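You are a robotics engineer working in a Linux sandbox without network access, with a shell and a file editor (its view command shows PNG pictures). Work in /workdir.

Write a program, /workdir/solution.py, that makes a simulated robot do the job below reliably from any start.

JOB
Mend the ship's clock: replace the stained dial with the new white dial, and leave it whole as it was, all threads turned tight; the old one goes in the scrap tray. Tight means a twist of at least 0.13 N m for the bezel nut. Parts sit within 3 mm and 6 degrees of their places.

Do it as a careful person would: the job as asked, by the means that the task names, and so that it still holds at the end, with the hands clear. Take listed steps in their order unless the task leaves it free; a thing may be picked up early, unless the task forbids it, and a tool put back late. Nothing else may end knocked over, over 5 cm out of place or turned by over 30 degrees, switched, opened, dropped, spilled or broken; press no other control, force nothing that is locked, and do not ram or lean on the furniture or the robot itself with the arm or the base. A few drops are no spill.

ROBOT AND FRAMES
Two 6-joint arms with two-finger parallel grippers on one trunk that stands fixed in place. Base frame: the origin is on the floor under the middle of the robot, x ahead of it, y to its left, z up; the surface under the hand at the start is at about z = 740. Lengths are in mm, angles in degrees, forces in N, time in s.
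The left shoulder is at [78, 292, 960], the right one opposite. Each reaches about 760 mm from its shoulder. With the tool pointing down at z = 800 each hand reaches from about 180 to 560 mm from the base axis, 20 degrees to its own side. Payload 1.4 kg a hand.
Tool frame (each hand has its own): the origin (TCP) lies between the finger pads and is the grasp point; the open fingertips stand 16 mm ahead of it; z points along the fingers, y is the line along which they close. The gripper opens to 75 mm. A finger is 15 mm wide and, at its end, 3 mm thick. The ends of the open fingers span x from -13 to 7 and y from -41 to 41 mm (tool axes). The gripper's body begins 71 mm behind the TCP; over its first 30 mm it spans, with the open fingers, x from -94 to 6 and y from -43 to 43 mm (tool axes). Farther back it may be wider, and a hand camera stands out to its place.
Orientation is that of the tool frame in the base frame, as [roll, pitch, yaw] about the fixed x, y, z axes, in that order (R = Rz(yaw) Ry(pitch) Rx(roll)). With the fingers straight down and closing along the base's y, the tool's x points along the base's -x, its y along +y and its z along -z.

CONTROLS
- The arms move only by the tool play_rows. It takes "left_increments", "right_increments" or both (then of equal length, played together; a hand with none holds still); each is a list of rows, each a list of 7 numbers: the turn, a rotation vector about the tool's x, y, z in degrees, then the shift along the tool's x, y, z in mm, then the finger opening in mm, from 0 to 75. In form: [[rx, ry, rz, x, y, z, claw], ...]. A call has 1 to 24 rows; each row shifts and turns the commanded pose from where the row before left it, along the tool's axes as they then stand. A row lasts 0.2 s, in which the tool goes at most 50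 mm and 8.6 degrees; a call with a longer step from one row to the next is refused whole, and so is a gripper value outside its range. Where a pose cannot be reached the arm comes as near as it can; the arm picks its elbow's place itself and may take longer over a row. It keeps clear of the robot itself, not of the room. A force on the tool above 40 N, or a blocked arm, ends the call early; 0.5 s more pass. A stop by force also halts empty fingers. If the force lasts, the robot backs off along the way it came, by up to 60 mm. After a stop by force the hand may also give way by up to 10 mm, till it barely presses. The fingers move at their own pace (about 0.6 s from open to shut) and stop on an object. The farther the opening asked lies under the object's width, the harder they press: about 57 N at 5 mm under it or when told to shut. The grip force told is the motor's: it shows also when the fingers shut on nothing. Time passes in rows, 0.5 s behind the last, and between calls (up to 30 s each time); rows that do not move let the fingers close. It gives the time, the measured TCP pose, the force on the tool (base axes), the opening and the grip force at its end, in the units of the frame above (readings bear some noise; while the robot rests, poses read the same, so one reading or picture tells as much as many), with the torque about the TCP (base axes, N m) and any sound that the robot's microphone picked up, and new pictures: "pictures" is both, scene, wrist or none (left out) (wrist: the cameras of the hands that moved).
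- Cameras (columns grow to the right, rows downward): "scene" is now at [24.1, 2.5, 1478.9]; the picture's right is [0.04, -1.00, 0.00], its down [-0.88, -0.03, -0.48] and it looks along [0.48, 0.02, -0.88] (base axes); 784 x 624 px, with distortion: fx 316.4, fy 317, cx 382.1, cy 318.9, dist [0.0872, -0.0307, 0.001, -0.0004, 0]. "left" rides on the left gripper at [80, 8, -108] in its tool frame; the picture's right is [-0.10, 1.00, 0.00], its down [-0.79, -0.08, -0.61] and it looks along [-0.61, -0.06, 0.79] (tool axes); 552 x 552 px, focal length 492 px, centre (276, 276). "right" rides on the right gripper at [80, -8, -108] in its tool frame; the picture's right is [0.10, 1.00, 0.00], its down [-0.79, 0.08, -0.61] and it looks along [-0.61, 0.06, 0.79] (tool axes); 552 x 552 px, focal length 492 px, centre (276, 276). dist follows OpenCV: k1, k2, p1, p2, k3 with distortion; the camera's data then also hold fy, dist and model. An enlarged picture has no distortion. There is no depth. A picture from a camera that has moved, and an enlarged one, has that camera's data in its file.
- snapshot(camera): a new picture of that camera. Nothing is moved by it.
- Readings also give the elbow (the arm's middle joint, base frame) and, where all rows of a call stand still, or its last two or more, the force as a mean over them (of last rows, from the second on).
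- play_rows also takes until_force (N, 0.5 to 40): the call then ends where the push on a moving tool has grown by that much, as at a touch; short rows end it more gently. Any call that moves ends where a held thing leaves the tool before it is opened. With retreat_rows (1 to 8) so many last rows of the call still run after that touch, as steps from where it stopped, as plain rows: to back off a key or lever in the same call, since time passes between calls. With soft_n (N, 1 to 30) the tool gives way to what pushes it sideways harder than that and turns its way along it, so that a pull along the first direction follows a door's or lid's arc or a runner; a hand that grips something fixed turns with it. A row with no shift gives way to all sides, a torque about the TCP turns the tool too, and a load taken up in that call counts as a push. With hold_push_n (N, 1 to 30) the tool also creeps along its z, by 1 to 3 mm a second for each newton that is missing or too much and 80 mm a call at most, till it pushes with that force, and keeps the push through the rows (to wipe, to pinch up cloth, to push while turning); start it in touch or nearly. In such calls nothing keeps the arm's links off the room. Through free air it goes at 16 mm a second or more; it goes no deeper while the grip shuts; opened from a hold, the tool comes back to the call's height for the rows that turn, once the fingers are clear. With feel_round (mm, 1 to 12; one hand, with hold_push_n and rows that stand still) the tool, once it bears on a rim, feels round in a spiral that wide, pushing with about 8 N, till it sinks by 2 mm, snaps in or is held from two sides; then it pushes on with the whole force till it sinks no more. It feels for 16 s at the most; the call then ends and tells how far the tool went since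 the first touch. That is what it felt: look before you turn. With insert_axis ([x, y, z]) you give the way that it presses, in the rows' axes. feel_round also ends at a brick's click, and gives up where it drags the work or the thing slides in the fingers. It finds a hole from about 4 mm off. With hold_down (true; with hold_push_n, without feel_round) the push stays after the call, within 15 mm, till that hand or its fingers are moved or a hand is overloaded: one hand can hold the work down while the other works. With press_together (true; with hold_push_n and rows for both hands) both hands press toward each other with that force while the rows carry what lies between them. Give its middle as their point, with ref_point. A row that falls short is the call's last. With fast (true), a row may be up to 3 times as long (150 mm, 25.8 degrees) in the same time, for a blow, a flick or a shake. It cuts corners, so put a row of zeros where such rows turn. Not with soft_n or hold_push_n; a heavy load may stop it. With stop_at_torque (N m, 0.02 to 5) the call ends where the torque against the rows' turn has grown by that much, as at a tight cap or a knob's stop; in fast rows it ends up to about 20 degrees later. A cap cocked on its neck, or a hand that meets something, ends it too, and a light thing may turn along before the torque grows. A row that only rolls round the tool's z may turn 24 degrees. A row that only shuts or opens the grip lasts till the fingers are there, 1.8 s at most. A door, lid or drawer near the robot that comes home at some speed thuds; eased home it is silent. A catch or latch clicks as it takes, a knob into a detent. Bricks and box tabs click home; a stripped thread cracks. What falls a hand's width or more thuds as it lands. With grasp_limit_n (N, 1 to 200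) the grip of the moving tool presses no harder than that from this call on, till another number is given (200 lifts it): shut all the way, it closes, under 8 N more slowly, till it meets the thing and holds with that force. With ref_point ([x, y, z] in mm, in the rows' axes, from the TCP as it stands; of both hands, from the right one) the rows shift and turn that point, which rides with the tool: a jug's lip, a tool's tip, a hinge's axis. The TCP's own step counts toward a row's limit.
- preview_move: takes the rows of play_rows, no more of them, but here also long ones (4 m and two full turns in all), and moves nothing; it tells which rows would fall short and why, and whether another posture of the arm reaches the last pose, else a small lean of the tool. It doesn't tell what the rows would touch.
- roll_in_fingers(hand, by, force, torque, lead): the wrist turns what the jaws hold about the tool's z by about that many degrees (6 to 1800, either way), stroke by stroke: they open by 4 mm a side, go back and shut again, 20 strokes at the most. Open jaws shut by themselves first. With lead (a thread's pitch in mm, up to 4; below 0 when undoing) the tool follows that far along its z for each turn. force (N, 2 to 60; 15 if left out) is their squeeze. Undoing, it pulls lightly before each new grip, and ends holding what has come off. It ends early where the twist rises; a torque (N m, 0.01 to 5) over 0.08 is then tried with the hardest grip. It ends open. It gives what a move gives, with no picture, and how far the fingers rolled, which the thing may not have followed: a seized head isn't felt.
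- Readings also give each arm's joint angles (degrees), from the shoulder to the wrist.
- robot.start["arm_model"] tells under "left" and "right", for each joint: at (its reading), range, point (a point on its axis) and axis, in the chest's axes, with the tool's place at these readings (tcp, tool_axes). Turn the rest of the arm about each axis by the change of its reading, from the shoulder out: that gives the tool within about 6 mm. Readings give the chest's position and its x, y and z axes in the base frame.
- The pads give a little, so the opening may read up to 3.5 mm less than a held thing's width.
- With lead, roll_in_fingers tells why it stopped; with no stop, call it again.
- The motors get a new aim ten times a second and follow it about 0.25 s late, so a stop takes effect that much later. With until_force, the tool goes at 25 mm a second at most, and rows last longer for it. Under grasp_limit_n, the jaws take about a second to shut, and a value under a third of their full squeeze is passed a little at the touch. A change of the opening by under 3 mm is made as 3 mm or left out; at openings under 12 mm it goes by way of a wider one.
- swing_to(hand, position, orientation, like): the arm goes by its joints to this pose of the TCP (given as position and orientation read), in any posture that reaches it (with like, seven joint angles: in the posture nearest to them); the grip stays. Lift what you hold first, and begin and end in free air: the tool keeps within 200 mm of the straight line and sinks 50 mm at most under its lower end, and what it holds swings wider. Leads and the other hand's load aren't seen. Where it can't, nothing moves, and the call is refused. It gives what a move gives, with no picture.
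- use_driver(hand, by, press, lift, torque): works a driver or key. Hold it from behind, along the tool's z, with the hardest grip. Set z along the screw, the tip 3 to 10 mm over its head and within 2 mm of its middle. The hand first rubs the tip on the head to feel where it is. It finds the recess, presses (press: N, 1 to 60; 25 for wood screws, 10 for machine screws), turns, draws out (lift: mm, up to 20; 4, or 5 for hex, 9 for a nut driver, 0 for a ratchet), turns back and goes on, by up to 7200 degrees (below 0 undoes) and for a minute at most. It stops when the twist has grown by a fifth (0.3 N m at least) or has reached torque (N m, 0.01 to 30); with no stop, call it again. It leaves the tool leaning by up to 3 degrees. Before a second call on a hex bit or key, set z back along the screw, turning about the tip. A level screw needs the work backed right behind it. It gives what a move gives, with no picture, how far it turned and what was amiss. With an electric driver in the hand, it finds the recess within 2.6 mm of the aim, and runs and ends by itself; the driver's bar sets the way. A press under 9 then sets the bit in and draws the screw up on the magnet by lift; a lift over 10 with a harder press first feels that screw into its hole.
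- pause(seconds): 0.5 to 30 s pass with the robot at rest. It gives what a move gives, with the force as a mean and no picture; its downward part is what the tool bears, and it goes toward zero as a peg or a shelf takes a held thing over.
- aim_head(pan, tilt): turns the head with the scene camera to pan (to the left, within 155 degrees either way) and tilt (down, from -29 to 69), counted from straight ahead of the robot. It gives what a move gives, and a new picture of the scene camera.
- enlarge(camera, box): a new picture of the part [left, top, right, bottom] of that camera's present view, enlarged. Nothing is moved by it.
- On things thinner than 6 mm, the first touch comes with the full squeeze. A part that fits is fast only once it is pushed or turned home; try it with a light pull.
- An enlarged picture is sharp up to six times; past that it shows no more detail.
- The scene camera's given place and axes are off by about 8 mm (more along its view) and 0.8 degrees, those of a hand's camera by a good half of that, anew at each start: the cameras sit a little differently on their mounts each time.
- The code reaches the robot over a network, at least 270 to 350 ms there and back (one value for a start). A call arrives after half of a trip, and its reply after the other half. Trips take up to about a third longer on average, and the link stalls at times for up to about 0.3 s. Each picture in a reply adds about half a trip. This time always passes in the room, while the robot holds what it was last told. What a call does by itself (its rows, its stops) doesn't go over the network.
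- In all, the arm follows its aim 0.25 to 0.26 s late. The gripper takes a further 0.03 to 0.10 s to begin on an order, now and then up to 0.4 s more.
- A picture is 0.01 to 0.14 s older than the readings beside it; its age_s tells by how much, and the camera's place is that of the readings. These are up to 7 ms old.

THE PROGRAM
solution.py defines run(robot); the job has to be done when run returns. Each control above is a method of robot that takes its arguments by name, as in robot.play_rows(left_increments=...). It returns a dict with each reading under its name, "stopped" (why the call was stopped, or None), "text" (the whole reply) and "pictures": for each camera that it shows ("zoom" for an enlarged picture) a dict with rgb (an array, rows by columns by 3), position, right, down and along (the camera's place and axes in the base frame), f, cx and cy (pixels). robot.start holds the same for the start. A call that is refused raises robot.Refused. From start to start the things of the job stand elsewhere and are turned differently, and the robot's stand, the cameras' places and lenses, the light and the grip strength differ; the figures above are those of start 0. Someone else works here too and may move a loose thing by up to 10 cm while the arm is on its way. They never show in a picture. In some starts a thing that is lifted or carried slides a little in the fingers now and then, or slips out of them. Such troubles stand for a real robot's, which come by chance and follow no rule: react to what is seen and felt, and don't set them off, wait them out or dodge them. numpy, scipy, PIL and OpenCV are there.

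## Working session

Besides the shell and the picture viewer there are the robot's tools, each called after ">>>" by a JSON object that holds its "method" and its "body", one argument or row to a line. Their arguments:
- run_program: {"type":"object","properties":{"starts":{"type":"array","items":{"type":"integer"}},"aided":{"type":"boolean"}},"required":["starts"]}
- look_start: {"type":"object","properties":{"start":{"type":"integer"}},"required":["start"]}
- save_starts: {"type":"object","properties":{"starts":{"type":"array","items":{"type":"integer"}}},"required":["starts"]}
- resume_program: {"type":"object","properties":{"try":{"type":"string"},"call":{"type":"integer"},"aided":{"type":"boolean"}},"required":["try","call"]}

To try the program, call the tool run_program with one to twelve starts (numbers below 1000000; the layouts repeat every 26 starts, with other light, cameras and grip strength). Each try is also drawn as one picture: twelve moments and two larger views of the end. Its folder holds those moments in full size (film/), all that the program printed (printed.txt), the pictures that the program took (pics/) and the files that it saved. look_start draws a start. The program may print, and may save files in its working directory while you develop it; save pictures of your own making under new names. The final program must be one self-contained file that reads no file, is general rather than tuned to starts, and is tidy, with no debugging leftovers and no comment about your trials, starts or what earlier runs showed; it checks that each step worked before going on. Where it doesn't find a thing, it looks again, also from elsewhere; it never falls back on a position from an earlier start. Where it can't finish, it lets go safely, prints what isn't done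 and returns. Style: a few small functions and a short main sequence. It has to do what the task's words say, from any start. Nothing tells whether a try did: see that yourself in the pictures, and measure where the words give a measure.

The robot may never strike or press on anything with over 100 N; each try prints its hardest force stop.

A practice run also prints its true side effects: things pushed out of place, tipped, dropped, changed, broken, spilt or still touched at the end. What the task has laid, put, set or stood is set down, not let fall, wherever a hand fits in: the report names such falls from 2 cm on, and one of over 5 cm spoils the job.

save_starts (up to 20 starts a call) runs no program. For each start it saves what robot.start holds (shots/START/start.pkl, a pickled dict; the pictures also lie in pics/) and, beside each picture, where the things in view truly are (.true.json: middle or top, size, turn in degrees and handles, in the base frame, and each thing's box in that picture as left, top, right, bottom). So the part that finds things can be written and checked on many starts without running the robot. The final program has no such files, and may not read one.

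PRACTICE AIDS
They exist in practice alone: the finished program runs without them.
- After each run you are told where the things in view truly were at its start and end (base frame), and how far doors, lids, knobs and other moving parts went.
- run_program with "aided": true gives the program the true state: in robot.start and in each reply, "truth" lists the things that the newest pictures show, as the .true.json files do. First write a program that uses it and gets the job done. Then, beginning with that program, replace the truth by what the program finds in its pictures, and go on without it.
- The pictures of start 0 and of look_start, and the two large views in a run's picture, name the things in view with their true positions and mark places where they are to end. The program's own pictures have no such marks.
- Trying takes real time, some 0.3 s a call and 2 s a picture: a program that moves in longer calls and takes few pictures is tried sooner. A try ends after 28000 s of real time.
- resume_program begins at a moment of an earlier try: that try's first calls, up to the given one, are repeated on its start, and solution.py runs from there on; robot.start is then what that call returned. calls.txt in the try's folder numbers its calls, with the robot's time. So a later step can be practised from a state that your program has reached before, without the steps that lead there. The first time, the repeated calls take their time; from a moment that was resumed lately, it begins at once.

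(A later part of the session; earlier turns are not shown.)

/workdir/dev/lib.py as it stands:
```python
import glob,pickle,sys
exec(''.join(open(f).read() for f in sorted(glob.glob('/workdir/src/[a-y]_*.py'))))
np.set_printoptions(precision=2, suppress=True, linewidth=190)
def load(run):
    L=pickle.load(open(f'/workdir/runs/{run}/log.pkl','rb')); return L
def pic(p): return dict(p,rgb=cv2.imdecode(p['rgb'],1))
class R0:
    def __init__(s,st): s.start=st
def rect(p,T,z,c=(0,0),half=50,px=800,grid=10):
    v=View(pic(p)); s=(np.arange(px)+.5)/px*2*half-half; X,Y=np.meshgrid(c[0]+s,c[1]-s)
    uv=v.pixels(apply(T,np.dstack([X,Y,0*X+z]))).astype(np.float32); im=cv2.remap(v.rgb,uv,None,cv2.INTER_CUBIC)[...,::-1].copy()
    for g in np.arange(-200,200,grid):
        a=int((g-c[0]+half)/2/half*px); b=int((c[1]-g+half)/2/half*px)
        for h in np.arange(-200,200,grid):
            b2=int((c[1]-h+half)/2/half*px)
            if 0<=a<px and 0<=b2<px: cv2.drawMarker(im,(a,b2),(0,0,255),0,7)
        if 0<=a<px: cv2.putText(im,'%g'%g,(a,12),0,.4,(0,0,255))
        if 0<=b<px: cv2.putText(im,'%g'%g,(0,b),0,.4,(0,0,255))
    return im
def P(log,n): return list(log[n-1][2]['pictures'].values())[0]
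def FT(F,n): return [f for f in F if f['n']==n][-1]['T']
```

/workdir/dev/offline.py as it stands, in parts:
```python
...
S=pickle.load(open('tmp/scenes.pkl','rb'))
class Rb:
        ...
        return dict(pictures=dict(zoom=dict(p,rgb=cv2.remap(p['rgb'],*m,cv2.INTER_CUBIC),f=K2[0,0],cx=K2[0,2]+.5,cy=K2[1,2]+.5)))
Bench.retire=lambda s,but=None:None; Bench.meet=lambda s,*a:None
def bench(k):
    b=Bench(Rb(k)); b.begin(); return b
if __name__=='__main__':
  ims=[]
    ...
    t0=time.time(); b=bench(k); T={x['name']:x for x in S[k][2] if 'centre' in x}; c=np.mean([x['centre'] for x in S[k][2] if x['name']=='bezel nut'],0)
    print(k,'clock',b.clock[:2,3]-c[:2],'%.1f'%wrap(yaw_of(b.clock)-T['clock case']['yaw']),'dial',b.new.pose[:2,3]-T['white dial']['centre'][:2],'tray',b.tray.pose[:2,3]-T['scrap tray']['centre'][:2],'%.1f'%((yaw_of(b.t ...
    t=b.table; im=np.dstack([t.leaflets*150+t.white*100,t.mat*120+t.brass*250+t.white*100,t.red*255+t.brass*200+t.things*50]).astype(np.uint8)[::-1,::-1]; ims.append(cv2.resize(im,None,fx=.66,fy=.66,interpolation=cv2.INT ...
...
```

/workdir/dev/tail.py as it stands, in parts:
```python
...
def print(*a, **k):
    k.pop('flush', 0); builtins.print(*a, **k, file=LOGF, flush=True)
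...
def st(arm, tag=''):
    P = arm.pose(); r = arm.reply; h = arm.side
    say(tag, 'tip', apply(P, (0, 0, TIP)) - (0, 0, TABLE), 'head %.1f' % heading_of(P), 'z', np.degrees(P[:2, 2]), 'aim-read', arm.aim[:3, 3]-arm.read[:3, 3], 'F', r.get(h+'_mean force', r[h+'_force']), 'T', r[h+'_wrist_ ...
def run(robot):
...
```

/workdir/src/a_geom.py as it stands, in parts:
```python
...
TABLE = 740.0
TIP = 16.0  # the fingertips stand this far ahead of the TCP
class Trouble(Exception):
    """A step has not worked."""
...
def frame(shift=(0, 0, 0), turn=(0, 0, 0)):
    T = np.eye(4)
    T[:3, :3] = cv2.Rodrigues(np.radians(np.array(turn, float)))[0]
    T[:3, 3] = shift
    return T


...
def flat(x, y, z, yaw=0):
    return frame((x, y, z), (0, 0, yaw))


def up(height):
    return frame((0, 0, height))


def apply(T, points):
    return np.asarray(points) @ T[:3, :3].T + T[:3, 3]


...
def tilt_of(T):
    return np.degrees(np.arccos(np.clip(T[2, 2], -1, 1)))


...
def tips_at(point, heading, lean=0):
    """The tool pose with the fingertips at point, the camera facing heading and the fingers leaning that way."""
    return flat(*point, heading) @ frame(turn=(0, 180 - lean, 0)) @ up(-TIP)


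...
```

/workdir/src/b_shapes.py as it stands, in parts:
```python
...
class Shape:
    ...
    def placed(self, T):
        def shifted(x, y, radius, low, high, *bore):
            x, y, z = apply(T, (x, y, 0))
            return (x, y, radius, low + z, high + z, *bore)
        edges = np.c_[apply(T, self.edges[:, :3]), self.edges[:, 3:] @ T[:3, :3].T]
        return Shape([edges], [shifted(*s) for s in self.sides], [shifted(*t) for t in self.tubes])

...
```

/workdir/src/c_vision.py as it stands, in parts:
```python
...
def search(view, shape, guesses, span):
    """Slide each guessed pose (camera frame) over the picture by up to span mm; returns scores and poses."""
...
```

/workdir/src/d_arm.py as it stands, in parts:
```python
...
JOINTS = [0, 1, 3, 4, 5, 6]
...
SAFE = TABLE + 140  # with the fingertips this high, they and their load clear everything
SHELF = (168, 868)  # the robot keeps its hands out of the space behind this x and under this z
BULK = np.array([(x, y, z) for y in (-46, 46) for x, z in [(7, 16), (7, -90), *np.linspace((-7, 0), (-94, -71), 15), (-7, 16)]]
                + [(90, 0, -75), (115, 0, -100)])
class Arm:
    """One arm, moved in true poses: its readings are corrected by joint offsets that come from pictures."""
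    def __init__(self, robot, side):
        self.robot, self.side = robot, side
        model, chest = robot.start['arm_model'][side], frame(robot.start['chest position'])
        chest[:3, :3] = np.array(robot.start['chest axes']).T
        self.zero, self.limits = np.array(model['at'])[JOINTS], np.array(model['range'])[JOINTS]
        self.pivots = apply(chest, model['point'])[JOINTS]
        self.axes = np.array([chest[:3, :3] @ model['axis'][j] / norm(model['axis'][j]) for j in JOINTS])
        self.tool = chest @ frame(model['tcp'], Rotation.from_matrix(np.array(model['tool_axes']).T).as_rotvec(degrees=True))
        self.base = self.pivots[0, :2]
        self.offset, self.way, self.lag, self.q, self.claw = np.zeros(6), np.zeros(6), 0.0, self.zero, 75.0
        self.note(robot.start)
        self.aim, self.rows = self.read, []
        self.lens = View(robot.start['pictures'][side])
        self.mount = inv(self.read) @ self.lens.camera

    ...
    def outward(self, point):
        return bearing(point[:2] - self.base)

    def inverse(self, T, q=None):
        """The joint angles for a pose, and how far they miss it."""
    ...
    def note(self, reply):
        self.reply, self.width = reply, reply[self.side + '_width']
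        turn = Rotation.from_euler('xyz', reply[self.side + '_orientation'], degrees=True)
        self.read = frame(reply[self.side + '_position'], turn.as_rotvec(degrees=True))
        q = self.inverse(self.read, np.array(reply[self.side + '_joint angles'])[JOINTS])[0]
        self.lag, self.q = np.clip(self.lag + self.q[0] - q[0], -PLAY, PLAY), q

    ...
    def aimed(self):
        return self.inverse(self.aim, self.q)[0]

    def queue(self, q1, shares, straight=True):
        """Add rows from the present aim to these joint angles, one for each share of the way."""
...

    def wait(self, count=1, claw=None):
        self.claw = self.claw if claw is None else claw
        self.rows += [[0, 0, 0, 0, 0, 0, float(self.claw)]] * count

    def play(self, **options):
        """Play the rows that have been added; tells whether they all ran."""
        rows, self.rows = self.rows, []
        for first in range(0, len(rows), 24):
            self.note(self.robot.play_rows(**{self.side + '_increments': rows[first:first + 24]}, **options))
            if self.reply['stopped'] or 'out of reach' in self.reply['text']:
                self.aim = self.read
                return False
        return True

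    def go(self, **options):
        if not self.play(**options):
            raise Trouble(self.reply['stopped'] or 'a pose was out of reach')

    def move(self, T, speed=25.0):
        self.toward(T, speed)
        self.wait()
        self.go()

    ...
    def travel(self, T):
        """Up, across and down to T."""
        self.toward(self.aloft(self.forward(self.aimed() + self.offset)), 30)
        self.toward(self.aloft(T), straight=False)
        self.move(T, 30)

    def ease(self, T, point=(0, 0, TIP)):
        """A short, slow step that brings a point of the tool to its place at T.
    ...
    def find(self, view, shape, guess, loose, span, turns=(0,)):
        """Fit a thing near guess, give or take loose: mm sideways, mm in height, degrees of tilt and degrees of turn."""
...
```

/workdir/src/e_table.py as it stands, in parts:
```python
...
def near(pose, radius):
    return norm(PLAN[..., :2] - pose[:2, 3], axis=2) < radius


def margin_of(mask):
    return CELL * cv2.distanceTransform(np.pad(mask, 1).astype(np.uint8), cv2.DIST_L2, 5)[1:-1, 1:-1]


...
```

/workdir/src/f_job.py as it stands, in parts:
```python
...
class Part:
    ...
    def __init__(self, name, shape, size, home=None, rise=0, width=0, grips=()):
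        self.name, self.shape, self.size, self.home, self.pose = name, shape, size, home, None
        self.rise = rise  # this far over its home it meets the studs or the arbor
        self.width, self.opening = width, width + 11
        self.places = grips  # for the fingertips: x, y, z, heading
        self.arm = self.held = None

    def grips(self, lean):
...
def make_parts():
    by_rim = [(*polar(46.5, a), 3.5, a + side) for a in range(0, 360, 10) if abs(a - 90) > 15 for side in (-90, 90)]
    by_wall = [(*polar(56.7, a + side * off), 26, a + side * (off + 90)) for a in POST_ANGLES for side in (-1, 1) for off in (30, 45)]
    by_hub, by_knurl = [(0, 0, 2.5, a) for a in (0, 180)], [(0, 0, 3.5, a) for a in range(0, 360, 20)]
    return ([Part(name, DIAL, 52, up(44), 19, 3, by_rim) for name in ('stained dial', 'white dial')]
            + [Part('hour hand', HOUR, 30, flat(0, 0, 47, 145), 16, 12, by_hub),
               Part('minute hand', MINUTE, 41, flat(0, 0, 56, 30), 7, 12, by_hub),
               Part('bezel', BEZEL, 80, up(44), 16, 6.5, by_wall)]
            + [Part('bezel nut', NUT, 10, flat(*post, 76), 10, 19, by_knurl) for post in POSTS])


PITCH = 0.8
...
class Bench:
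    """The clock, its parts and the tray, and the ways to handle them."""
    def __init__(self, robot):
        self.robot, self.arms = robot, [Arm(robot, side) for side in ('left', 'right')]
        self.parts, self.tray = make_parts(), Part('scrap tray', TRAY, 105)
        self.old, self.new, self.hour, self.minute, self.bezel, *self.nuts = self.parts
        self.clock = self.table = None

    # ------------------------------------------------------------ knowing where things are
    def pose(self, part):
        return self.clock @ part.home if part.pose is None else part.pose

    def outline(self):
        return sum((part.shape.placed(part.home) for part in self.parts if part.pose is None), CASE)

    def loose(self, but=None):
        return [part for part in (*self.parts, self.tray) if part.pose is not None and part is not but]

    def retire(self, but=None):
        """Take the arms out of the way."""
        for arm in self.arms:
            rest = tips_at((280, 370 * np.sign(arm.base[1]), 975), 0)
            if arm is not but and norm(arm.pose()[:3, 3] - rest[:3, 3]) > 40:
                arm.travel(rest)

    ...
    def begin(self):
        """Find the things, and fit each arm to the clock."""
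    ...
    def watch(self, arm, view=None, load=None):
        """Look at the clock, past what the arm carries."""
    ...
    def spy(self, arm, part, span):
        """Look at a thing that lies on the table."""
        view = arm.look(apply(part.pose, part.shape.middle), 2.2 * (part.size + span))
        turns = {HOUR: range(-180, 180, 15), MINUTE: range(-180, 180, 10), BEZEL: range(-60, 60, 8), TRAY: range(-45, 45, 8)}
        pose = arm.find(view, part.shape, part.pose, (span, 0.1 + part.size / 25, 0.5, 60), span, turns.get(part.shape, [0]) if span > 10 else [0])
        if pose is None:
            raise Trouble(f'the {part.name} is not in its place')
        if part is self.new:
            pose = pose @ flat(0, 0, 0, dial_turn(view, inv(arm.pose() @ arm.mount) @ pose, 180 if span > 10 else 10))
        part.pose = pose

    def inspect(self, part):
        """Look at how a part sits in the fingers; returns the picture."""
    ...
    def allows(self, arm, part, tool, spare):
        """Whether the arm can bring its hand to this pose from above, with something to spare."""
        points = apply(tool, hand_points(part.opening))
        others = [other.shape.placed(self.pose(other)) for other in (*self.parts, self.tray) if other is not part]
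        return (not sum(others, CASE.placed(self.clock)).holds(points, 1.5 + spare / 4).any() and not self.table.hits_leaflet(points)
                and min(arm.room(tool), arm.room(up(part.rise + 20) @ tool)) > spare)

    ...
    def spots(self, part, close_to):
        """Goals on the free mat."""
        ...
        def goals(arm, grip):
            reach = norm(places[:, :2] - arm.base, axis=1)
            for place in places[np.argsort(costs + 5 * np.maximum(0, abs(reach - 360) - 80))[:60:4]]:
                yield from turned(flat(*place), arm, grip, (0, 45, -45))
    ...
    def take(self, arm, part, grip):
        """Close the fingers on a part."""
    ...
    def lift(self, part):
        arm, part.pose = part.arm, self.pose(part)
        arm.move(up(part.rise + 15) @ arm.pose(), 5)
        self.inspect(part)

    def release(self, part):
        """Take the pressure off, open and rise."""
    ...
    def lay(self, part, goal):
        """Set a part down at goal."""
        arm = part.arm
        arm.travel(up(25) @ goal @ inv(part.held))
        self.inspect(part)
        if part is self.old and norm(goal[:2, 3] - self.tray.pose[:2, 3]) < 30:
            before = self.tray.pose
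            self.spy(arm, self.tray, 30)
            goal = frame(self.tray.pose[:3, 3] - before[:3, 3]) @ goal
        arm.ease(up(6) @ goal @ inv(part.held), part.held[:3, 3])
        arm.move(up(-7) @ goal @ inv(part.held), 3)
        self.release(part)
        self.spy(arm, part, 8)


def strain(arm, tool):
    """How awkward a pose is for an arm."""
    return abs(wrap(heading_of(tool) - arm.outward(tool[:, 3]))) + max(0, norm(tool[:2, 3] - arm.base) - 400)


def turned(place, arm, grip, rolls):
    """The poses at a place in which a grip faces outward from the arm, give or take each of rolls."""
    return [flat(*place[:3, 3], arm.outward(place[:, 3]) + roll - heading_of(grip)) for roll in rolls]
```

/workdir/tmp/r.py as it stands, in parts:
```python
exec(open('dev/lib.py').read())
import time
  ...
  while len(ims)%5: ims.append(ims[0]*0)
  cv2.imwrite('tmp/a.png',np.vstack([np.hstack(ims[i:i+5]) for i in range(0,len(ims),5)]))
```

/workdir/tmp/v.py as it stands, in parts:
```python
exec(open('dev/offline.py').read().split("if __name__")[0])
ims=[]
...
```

```bash
cd /workdir && python3 - <<'E'
s=open('src/d_arm.py').read()
s=s.replace('''    def wait(self, count=1, claw=None):''','''    def along(self, poses):
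        """Add a row for each true pose; the aim keeps the lead on the readings that it had at rest."""
        for T in poses:
            self.queue(self.inverse(T)[0] - self.offset + self.lead, [1])

    def wait(self, count=1, claw=None):''')
s=s.replace('''        self.note(robot.start)
        self.aim, self.rows = self.read, []
''','''        self.note(robot.start)
        self.aim, self.lead, self.rows = self.read, 0, []
''')
s=s.replace('''                self.aim = self.read
                return False
        return True
''','''                self.aim, self.lead = self.read, 0
                return False
        if self.width > self.claw - 2 > 0:
            self.lead = np.clip(self.aimed() - self.q, -1.5, 1.5)
        return True
''')
s=s.replace("if self.width > self.claw - 2 > 0:","if abs(self.width - self.claw) < 2:")
open('src/d_arm.py','w').write(s)

s=open('src/f_job.py').read()
s=s.replace('''        self.arm = self.held = None
''','''        self.out = 0.0  # a nut stands this far up its thread
        self.arm = self.held = None
''')
s=s.replace("return self.clock @ part.home if part.pose is None else part.pose","return self.clock @ up(part.out) @ part.home if part.pose is None else part.pose")
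s=s.replace("part.shape.placed(part.home) for part","part.shape.placed(up(part.out) @ part.home) for part")
s=s.replace('''        self.clock = self.table = None
''','''        self.clock, self.table, self.new.pose = None, None, np.eye(4)
''')
s=s.replace('''        self.clock, self.table, self.new.pose = None, None, np.eye(4)
''','''        self.clock = self.table = None
''')
s=s.replace('''        self.release(part)
        self.spy(arm, part, 8)

''','''        self.release(part)
        self.spy(arm, part, 8)

    def height(self, part):
        """How far a held part stands over its home."""
        return (inv(self.clock @ part.home) @ part.arm.pose() @ part.held)[2, 3]

    def hover(self, part, goal):
        """Bring a held part over the studs or the arbor, and line it up with goal (clock frame)."""
        arm = part.arm
        for gaps in ((9,), (5.5, 3)):
            self.inspect(part)
            self.watch(arm, load=part)
            for gap in gaps:
                arm.ease(self.clock @ up(part.rise + gap) @ goal @ inv(part.held), part.held[:3, 3])

    def sink(self, part, depth, speed=3):
        """Lower a held part straight down by depth."""
        arm, start = part.arm, part.arm.pose()
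        arm.along(up(-z) @ start for z in np.linspace(0, depth, int(depth / speed) + 2)[1:])
        arm.wait(2)
        arm.go()

    def seat(self, part):
        """Set a held part into the clock."""
        arm = part.arm
        arm.travel(self.clock @ up(part.rise + 16) @ part.home @ inv(part.held))
        self.hover(part, part.home)
        self.sink(part, self.height(part) + 8)
        if self.height(part) > 2:
            self.feel(part)
        if self.height(part) > 2:
            raise Trouble(f'the {part.name} does not go home')
        self.release(part)
        part.pose = None

    def feel(self, part, force=8):
        arm = part.arm
        arm.wait(2)
        arm.play(hold_push_n=force, feel_round=3, insert_axis=(-arm.read[2, :3]).tolist())
        arm.aim = arm.read

    # ------------------------------------------------------------ the steps of the job

    def carry(self, part, goals):
        """Take a part up, with a grip that suits one of the goals; by way of the mat if there is none."""
        plan = self.plan(part, goals)
        if plan is None:
            self.put_aside(part, next(iter(goals(self.arms[0], np.eye(4)))))
            plan = self.plan(part, goals)
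        if plan is None:
            raise Trouble(f'no grip serves for the {part.name}')
        arm, grip, goal = plan
        self.take(arm, part, grip)
        self.lift(part)
        return goal

    def put_aside(self, part, close_to=None):
        self.lay(part, self.carry(part, self.spots(part, (self.clock if close_to is None else close_to)[:3, 3])))

    def scrap(self, part):
        self.lay(part, self.carry(part, lambda arm, grip: turned(up(4) @ self.tray.pose, arm, grip, (0, 30, -30, 60, -60, 90, -90))))

    def install(self, part):
        self.carry(part, lambda arm, grip: [self.clock @ part.home])
        self.seat(part)

''')
open('src/f_job.py','w').write(s)
E
cat > src/g_nut.py <<'E'
# ---------------------------------------------------------------- the nuts

class Thread:
    """A nut on its stud, and the strokes of the hand that turns it. Way 1 undoes it, way -1 does it up."""

    def __init__(self, bench, nut):
        self.bench, self.nut = bench, nut
        place, best = bench.clock @ nut.home, 0
        for lean in (0, 6, 10, 15, 20, 26):
            for arm in bench.arms:
                headings, run = arm.outward(place[:, 3]) + np.arange(-112, 113, 8), []
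                for heading in headings:
                    tool = tips_at(apply(place, (0, 0, 3.5 + lean / 12)), heading, lean)
                    run = run + [heading] if bench.allows(arm, nut, tool, 2) else []
                    if 8 * len(run) - 3 * lean > best:
                        best, self.arm, self.lean, self.ends = 8 * len(run) - 3 * lean, arm, lean, (run[0], run[-1])
        if best == 0 or self.ends[1] - self.ends[0] < 30:
            raise Trouble('a nut is out of reach')
        self.span = self.ends[1] - self.ends[0]

    def tool(self, heading, height=0):
        point = apply(self.bench.clock @ self.nut.home, (0, 0, self.nut.out + height + 3.5 + self.lean / 12))
        return tips_at(point, heading, self.lean)

    def arc(self, way, step=23, height=0):
        headings = np.linspace(*self.ends[::way], int(self.span / step) + 2)[1:]
        self.arm.along(self.tool(heading, height) for heading in headings)

    def turn(self, way, step=23, height=0):
        self.arm.wait(1, 0)
        self.nut.out = max(0, self.nut.out + way * PITCH * self.span / 360)
        self.arc(way, step, height)
        self.arm.wait()

    def back(self, way):
        self.arm.wait(1, self.nut.opening)
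        self.arc(-way)

    def comes_off(self, heading):
        """Pull lightly at the gripped nut."""
        arm = self.arm
        arm.along(self.tool(heading, height) for height in (5, 10, 13, 13))
        arm.go(fast=True)
        if arm.pose()[2, 3] - self.tool(heading)[2, 3] > 5:
            return True
        arm.along([self.tool(heading)])
        return False

    def approach(self, heading):
        bench, arm = self.bench, self.arm
        bench.retire(arm)
        arm.claw = self.nut.opening
        arm.travel(self.tool(heading, 30))
        for heights in ((14,), (6, 0)):
            bench.watch(arm)
            for height in heights:
                arm.ease(self.tool(heading, height))

    def undo(self):
        bench, arm, nut = self.bench, self.arm, self.nut
        self.approach(self.ends[0])
        for count in range(int(360 * 16 / self.span)):
            self.turn(1)
            if nut.out > FREE_FROM and self.comes_off(self.ends[1]):
                nut.arm, nut.held = arm, inv(self.tool(self.ends[1])) @ bench.pose(nut)
                return
            self.back(1)
            arm.go(fast=True)
            if count % 5 == 0:
                bench.watch(arm)
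        raise Trouble('a nut does not come off')


FREE_FROM = 6.0


def unscrew(bench, nut):
    Thread(bench, nut).undo()
    arm = nut.arm
    bench.lift(nut)
    grip = inv(nut.held)
    goal = next((goal for goal in bench.spots(nut, bench.clock[:3, 3])(arm, grip) if bench.allows(arm, nut, goal @ grip, 8)), None)
    if goal is None:
        raise Trouble('there is no place for a nut')
    bench.lay(nut, goal)


E
cat > dev/fake.py <<'E'
# a perfect robot with blind vision, to test the logic offline
exec(open('dev/offline.py').read().split("Bench.retire=")[0])
class Fake(Rb):
    Refused=RuntimeError
    def __init__(s,k):
        Rb.__init__(s,k); s.a={h:Arm(s,h) for h in ('left','right')}; s.T={h:a.read for h,a in s.a.items()}; s.w={h:75 for h in s.a}; s.t=0; s.n=0; s.q={h:a.q for h,a in s.a.items()}; s.pics=0
    def reply(s):
        r=dict(stopped=None,text='')
        for h,a in s.a.items():
            q=np.zeros(7); q[JOINTS]=s.q[h]
            r.update({h+'_position':s.T[h][:3,3],h+'_orientation':Rotation.from_matrix(s.T[h][:3,:3]).as_euler('xyz',degrees=True),h+'_width':s.w[h],h+'_joint angles':q,h+'_force':[0,0,0],h+'_wrist_torque':[0,0,0],h+'_grip_force':0})
        return r
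    def play_rows(s,fast=False,**k):
        s.n+=1; s.t+=1
        for h,a in s.a.items():
            for row in k.get(h+'_increments',[]):
                assert norm(row[:3])<=8.6*(3 if fast else 1) and norm(row[3:6])<=50*(3 if fast else 1),row
                s.T[h]=s.T[h]@frame(row[3:6],row[:3]); s.t+=.2; s.q[h],m=a.inverse(s.T[h],s.q[h])
                rm=min((s.q[h]-a.limits[:,0]).min(),(a.limits[:,1]-s.q[h]).min(),(apply(s.T[h],BULK)[:,[0,2]]-SHELF).max(1).min())
                if m>.5 or rm<0: print('   !! unreachable',h,s.T[h][:3,3],m,rm,s.q[h])
                s.w[h]=row[6]
                if row[6]==0:
                    tip=apply(s.T[h],(0,0,TIP)); s.w[h]=s.cur.width
        return s.reply()
def blind(b):
    Arm.look=lambda s,*a:setattr(s.robot,'pics',s.robot.pics+1); Arm.find_mount=lambda s:1
    Arm.sight=lambda s,v,sh,place,*a,**k:place; Arm.find=lambda s,v,sh,g,*a,**k:g
    globals()['dial_turn']=lambda *a:0
def fake(k):
    r=Fake(k); b=Bench(r); blind(b); b.begin()
    T={x['name']:x for x in S[k][2] if 'centre' in x}; c=np.mean([x['centre'] for x in S[k][2] if x['name']=='bezel nut'],0)
    b.clock=flat(*c[:2],TABLE,T['clock case']['yaw']); b.new.pose=flat(*T['white dial']['centre'][:2],TABLE,T['white dial']['yaw'])
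    b.tray.pose=flat(*T['scrap tray']['centre'][:2],TABLE,T['scrap tray']['yaw'])
    return r,b
def height(s,part): return 0
if __name__=='__main__':
  Bench.sink=lambda s,part,d,speed=3:part.arm.move(s.clock@part.home@inv(part.held))
  def comes_off(s,h):
      s.arm.go(fast=True); return s.nut.out>10
  Thread.comes_off=comes_off
  _plan=Bench.plan
  def plan(s,part,*a,**k):
      t=time.time(); p=_plan(s,part,*a,**k)
      print('  plan',part.name,p and (p[0].side,'lean %.0f'%(180-tilt_of(p[1])),p[2][:2,3]),'%.1fs'%(time.time()-t)); return p
  Bench.plan=plan
  for k in [int(a) for a in sys.argv[1:]] or sorted(S):
    t0=time.time(); r,b=fake(k); print('==',k,b.clock[:2,3],'dial',b.new.pose[:2,3],'tray',b.tray.pose[:2,3])
    try:
      for nut in b.nuts:
        r.cur=nut; t=time.time(); th=Thread(b,nut); t=time.time()-t; unscrew(b,nut); print('  nut',(b.clock@nut.home)[:2,3],th.arm.side,th.lean,th.span,'->',nut.pose[:2,3],'%.1fs'%t)
      for p in (b.bezel,b.minute,b.hour): r.cur=p; b.put_aside(p)
      r.cur=b.old; b.scrap(b.old)
      for p in (b.new,b.hour,b.minute,b.bezel): r.cur=p; b.install(p)
    except Trouble as e: print('  TROUBLE',e)
    print('  calls',r.n,'pics',r.pics,'sim',int(r.t),'cpu',int(time.time()-t0))
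E
time python3 dev/fake.py 0 6
```

```text
== 0 [374.33  79.  ] dial [629. 258.] tray [ 480. -232.]
  nut [391.51  10.11] left 0 224.0 -> [421.99 190.  ] 1.8s
  nut [425.41 128.32] left 0 224.0 -> [326. 190.] 3.0s
  nut [306.08  98.57] left 0 224.0 -> [261.99  30.01] 1.8s
  plan bezel ('left', 'lean 0', array([ 310., -114.])) 0.0s
  plan minute hand ('left', 'lean 0', array([374., 238.])) 0.0s
  plan hour hand ('left', 'lean 0', array([486., 206.])) 0.0s
  plan stained dial ('right', 'lean 0', array([ 480., -232.])) 0.9s
  plan white dial ('left', 'lean 16', array([374.33,  79.  ])) 1.7s
  plan hour hand ('left', 'lean 0', array([374.33,  79.  ])) 0.0s
  plan minute hand ('left', 'lean 0', array([374.33,  79.  ])) 0.0s
  plan bezel ('right', 'lean 0', array([374.33,  79.  ])) 0.1s
  calls 223 pics 78 sim 707 cpu 24
== 6 [267.33 101.  ] dial [399. -74.] tray [ 430. -232.]
  nut [296.21  36.14] left 0 224.0 -> [373.99  46.01] 1.6s
  nut [309.07 158.44] left 0 224.0 -> [261.99 -17.99] 2.4s
  nut [196.72 108.42] left 0 48.0 -> [373.99 158.  ] 1.7s
  plan bezel None 1.3sTraceback (most recent call last):
  File "/workdir/dev/fake.py", line 51, in <module>
    for p in (b.bezel,b.minute,b.hour): r.cur=p; b.put_aside(p)
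                                                 ~~~~~~~~~~~^^^
  File "<string>", line 849, in put_aside
  File "<string>", line 839, in carry
StopIteration

real	0m44.905s
user	0m44.669s
sys	0m0.203s
```

```bash
cd /workdir && cat > tmp/v.py <<'E'
exec(open('dev/lib.py').read())
import re
o=pickle.load(open('runs/014_start14/prev.pkl','rb'))
xs=np.arange(245,150,-4)
print(o[20][5][:600])
for side,z,lean,h,w,t in o:
    m=re.search(r'rows? (\d+)',t)
    if not m or z not in(820,) or w==0: continue
    x=xs[int(m.group(1))-1]
    xm=[x2 for x2 in np.arange(300,100,-1) if (apply(tips_at((x2,30,z),h,lean),BULK)[:,[0,2]]-SHELF).max(1).min()<0]
    print(side,z,lean,h,'first bad x',x,'model',xm[0] if xm else None, t[t.find('row'):][:70].replace('\n',' '))
E
python3 tmp/v.py
```

```text
left hand would fall short: row 1, 2, 3, 4, 5, 6, 7, 8, 9, 10, 11, 12, 13, 14, 15, 16, 17, 18, 19, 20, 21, 22, 23, 24 (row 1: the arm would meet the robot's body; short by 12.0 mm and 1.0 degrees; no clear posture reaches the last pose from here)
left 820 0 -150 first bad x 217 model 229 row 8, 9, 10, 11, 12, 13, 14, 15, 16, 17, 18, 19, 20, 21, 22, 23, 24 (
left 820 0 -120 first bad x 221 model 229 row 7, 8, 9, 10, 11, 12, 13, 14, 15, 16, 17, 18, 19, 20, 21, 22, 23, 2
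left 820 0 -90 first bad x 209 model 213 row 10, 11, 12, 13, 14, 15, 16, 17, 18, 19, 20, 21, 22, 23, 24 (row 10
left 820 0 -60 first bad x 205 model 211 row 11, 12, 13, 14, 15, 16, 17, 18, 19, 20, 21, 22, 23, 24 (row 11: th
left 820 0 -30 first bad x 189 model 197 row 15, 16, 17, 18, 19, 20, 21, 22, 23, 24 (row 15: the arm would meet
left 820 0 0 first bad x 165 model 174 row 21, 22, 23, 24 (row 21: the arm would meet the robot's body; short
left 820 0 30 first bad x 189 model 197 row 15, 16, 17, 18, 19, 20, 21, 22, 23, 24 (row 15: the arm would meet
left 820 -15 -150 first bad x 245 model 263 row 1, 2, 3, 4, 5, 6, 7, 8, 9, 10, 11, 12, 13, 14, 15, 16, 17, 18, 19,
left 820 -15 -120 first bad x 241 model 249 row 2, 3, 4, 5, 6, 7, 8, 9, 10, 11, 12, 13, 14, 15, 16, 17, 18, 19, 20
left 820 -15 -90 first bad x 213 model 213 row 9, 10, 11, 12, 13, 14, 15, 16, 17, 18, 19, 20, 21, 22, 23, 24 (row
left 820 -15 -60 first bad x 201 model 211 row 12, 13, 14, 15, 16, 17, 18, 19, 20, 21, 22, 23, 24 (row 12: the ar
left 820 -15 -30 first bad x 185 model 196 row 16, 17, 18, 19, 20, 21, 22, 23, 24 (row 16: the arm would meet the
left 820 -15 0 first bad x 165 model 174 row 21, 22, 23, 24 (row 21: the arm would meet the robot's body; short
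left 820 -15 30 first bad x 185 model 196 row 16, 17, 18, 19, 20, 21, 22, 23, 24 (row 16: the arm would meet the
left 820 15 -150 first bad x 201 model 209 row 12, 13, 14, 15, 16, 17, 18, 19, 20, 21, 22, 23, 24 (row 12: the ar
left 820 15 -120 first bad x 209 model 218 row 10, 11, 12, 13, 14, 15, 16, 17, 18, 19, 20, 21, 22, 23, 24 (row 10
left 820 15 -90 first bad x 209 model 213 row 10, 11, 12, 13, 14, 15, 16, 17, 18, 19, 20, 21, 22, 23, 24 (row 10
left 820 15 -60 first bad x 209 model 211 row 10, 11, 12, 13, 14, 15, 16, 17, 18, 19, 20, 21, 22, 23, 24 (row 10
left 820 15 -30 first bad x 197 model 196 row 13, 14, 15, 16, 17, 18, 19, 20, 21, 22, 23, 24 (row 13: the arm wo
left 820 15 0 first bad x 177 model 174 row 18, 19, 20, 21, 22, 23, 24 (row 18: the arm would meet the robot's
left 820 15 30 first bad x 197 model 196 row 13, 14, 15, 16, 17, 18, 19, 20, 21, 22, 23, 24 (row 13: the arm wo
right 820 0 150 first bad x 217 model 229 row 8, 9, 10, 11, 12, 13, 14, 15, 16, 17, 18, 19, 20, 21, 22, 23, 24 (
right 820 0 120 first bad x 221 model 229 row 7, 8, 9, 10, 11, 12, 13, 14, 15, 16, 17, 18, 19, 20, 21, 22, 23, 2
right 820 0 90 first bad x 209 model 213 row 10, 11, 12, 13, 14, 15, 16, 17, 18, 19, 20, 21, 22, 23, 24 (row 10
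right 820 0 60 first bad x 205 model 211 row 11, 12, 13, 14, 15, 16, 17, 18, 19, 20, 21, 22, 23, 24 (row 11: th
right 820 0 30 first bad x 189 model 197 row 15, 16, 17, 18, 19, 20, 21, 22, 23, 24 (row 15: the arm would meet
right 820 0 0 first bad x 165 model 174 row 21, 22, 23, 24 (row 21: the arm would meet the robot's body; short
right 820 0 -30 first bad x 189 model 197 row 15, 16, 17, 18, 19, 20, 21, 22, 23, 24 (row 15: the arm would meet
right 820 -15 150 first bad x 245 model 263 row 1, 2, 3, 4, 5, 6, 7, 8, 9, 10, 11, 12, 13, 14, 15, 16, 17, 18, 19,
right 820 -15 120 first bad x 241 model 249 row 2, 3, 4, 5, 6, 7, 8, 9, 10, 11, 12, 13, 14, 15, 16, 17, 18, 19, 20
right 820 -15 90 first bad x 213 model 213 row 9, 10, 11, 12, 13, 14, 15, 16, 17, 18, 19, 20, 21, 22, 23, 24 (row
right 820 -15 60 first bad x 201 model 211 row 12, 13, 14, 15, 16, 17, 18, 19, 20, 21, 22, 23, 24 (row 12: the ar
right 820 -15 30 first bad x 185 model 196 row 16, 17, 18, 19, 20, 21, 22, 23, 24 (row 16: the arm would meet the
right 820 -15 0 first bad x 165 model 174 row 21, 22, 23, 24 (row 21: the arm would meet the robot's body; short
right 820 -15 -30 first bad x 185 model 196 row 16, 17, 18, 19, 20, 21, 22, 23, 24 (row 16: the arm would meet the
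right 820 15 150 first bad x 201 model 209 row 12, 13, 14, 15, 16, 17, 18, 19, 20, 21, 22, 23, 24 (row 12: the ar
right 820 15 120 first bad x 209 model 218 row 10, 11, 12, 13, 14, 15, 16, 17, 18, 19, 20, 21, 22, 23, 24 (row 10
right 820 15 90 first bad x 209 model 213 row 10, 11, 12, 13, 14, 15, 16, 17, 18, 19, 20, 21, 22, 23, 24 (row 10
right 820 15 60 first bad x 209 model 211 row 10, 11, 12, 13, 14, 15, 16, 17, 18, 19, 20, 21, 22, 23, 24 (row 10
right 820 15 30 first bad x 197 model 196 row 13, 14, 15, 16, 17, 18, 19, 20, 21, 22, 23, 24 (row 13: the arm wo
right 820 15 0 first bad x 177 model 174 row 18, 19, 20, 21, 22, 23, 24 (row 18: the arm would meet the robot's
right 820 15 -30 first bad x 197 model 196 row 13, 14, 15, 16, 17, 18, 19, 20, 21, 22, 23, 24 (row 13: the arm wo
```

```bash
cd /workdir && sed -i 's/^SHELF = (168, 868)/SHELF = (165, 868)/' src/d_arm.py && cat > tmp/v.py <<'E'
exec(open('dev/fake.py').read().split("if __name__")[0])
ims=[]
for k in sorted(S):
    r,b=fake(k); t=b.table
    free = t.mat & t.area & (PLAN[..., 0] > 185) & ~near(b.clock, 95)
    for o in b.loose(): free &= ~near(o.pose,o.size+(15 if o is b.new else 0))
    room=margin_of(free)
    im=np.dstack([t.area*60+free*100,(room>94)*255,t.things*150]).astype(np.uint8)
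    for a in b.arms:
        cv2.circle(im,(int((a.base[1]+450)/2),int((a.base[0]-150)/2)),240,(255,255,255))
    im=cv2.resize(im[::-1,::-1],None,fx=.6,fy=.6,interpolation=cv2.INTER_AREA); cv2.putText(im,'%d %d'%(k,room.max()),(5,15),0,.5,(255,255,255)); ims.append(im)
while len(ims)%5: ims.append(ims[0]*0)
cv2.imwrite('tmp/a.png',np.vstack([np.hstack(ims[i:i+5]) for i in range(0,len(ims),5)]))
E
python3 tmp/v.py
```

```text
(no output)
```

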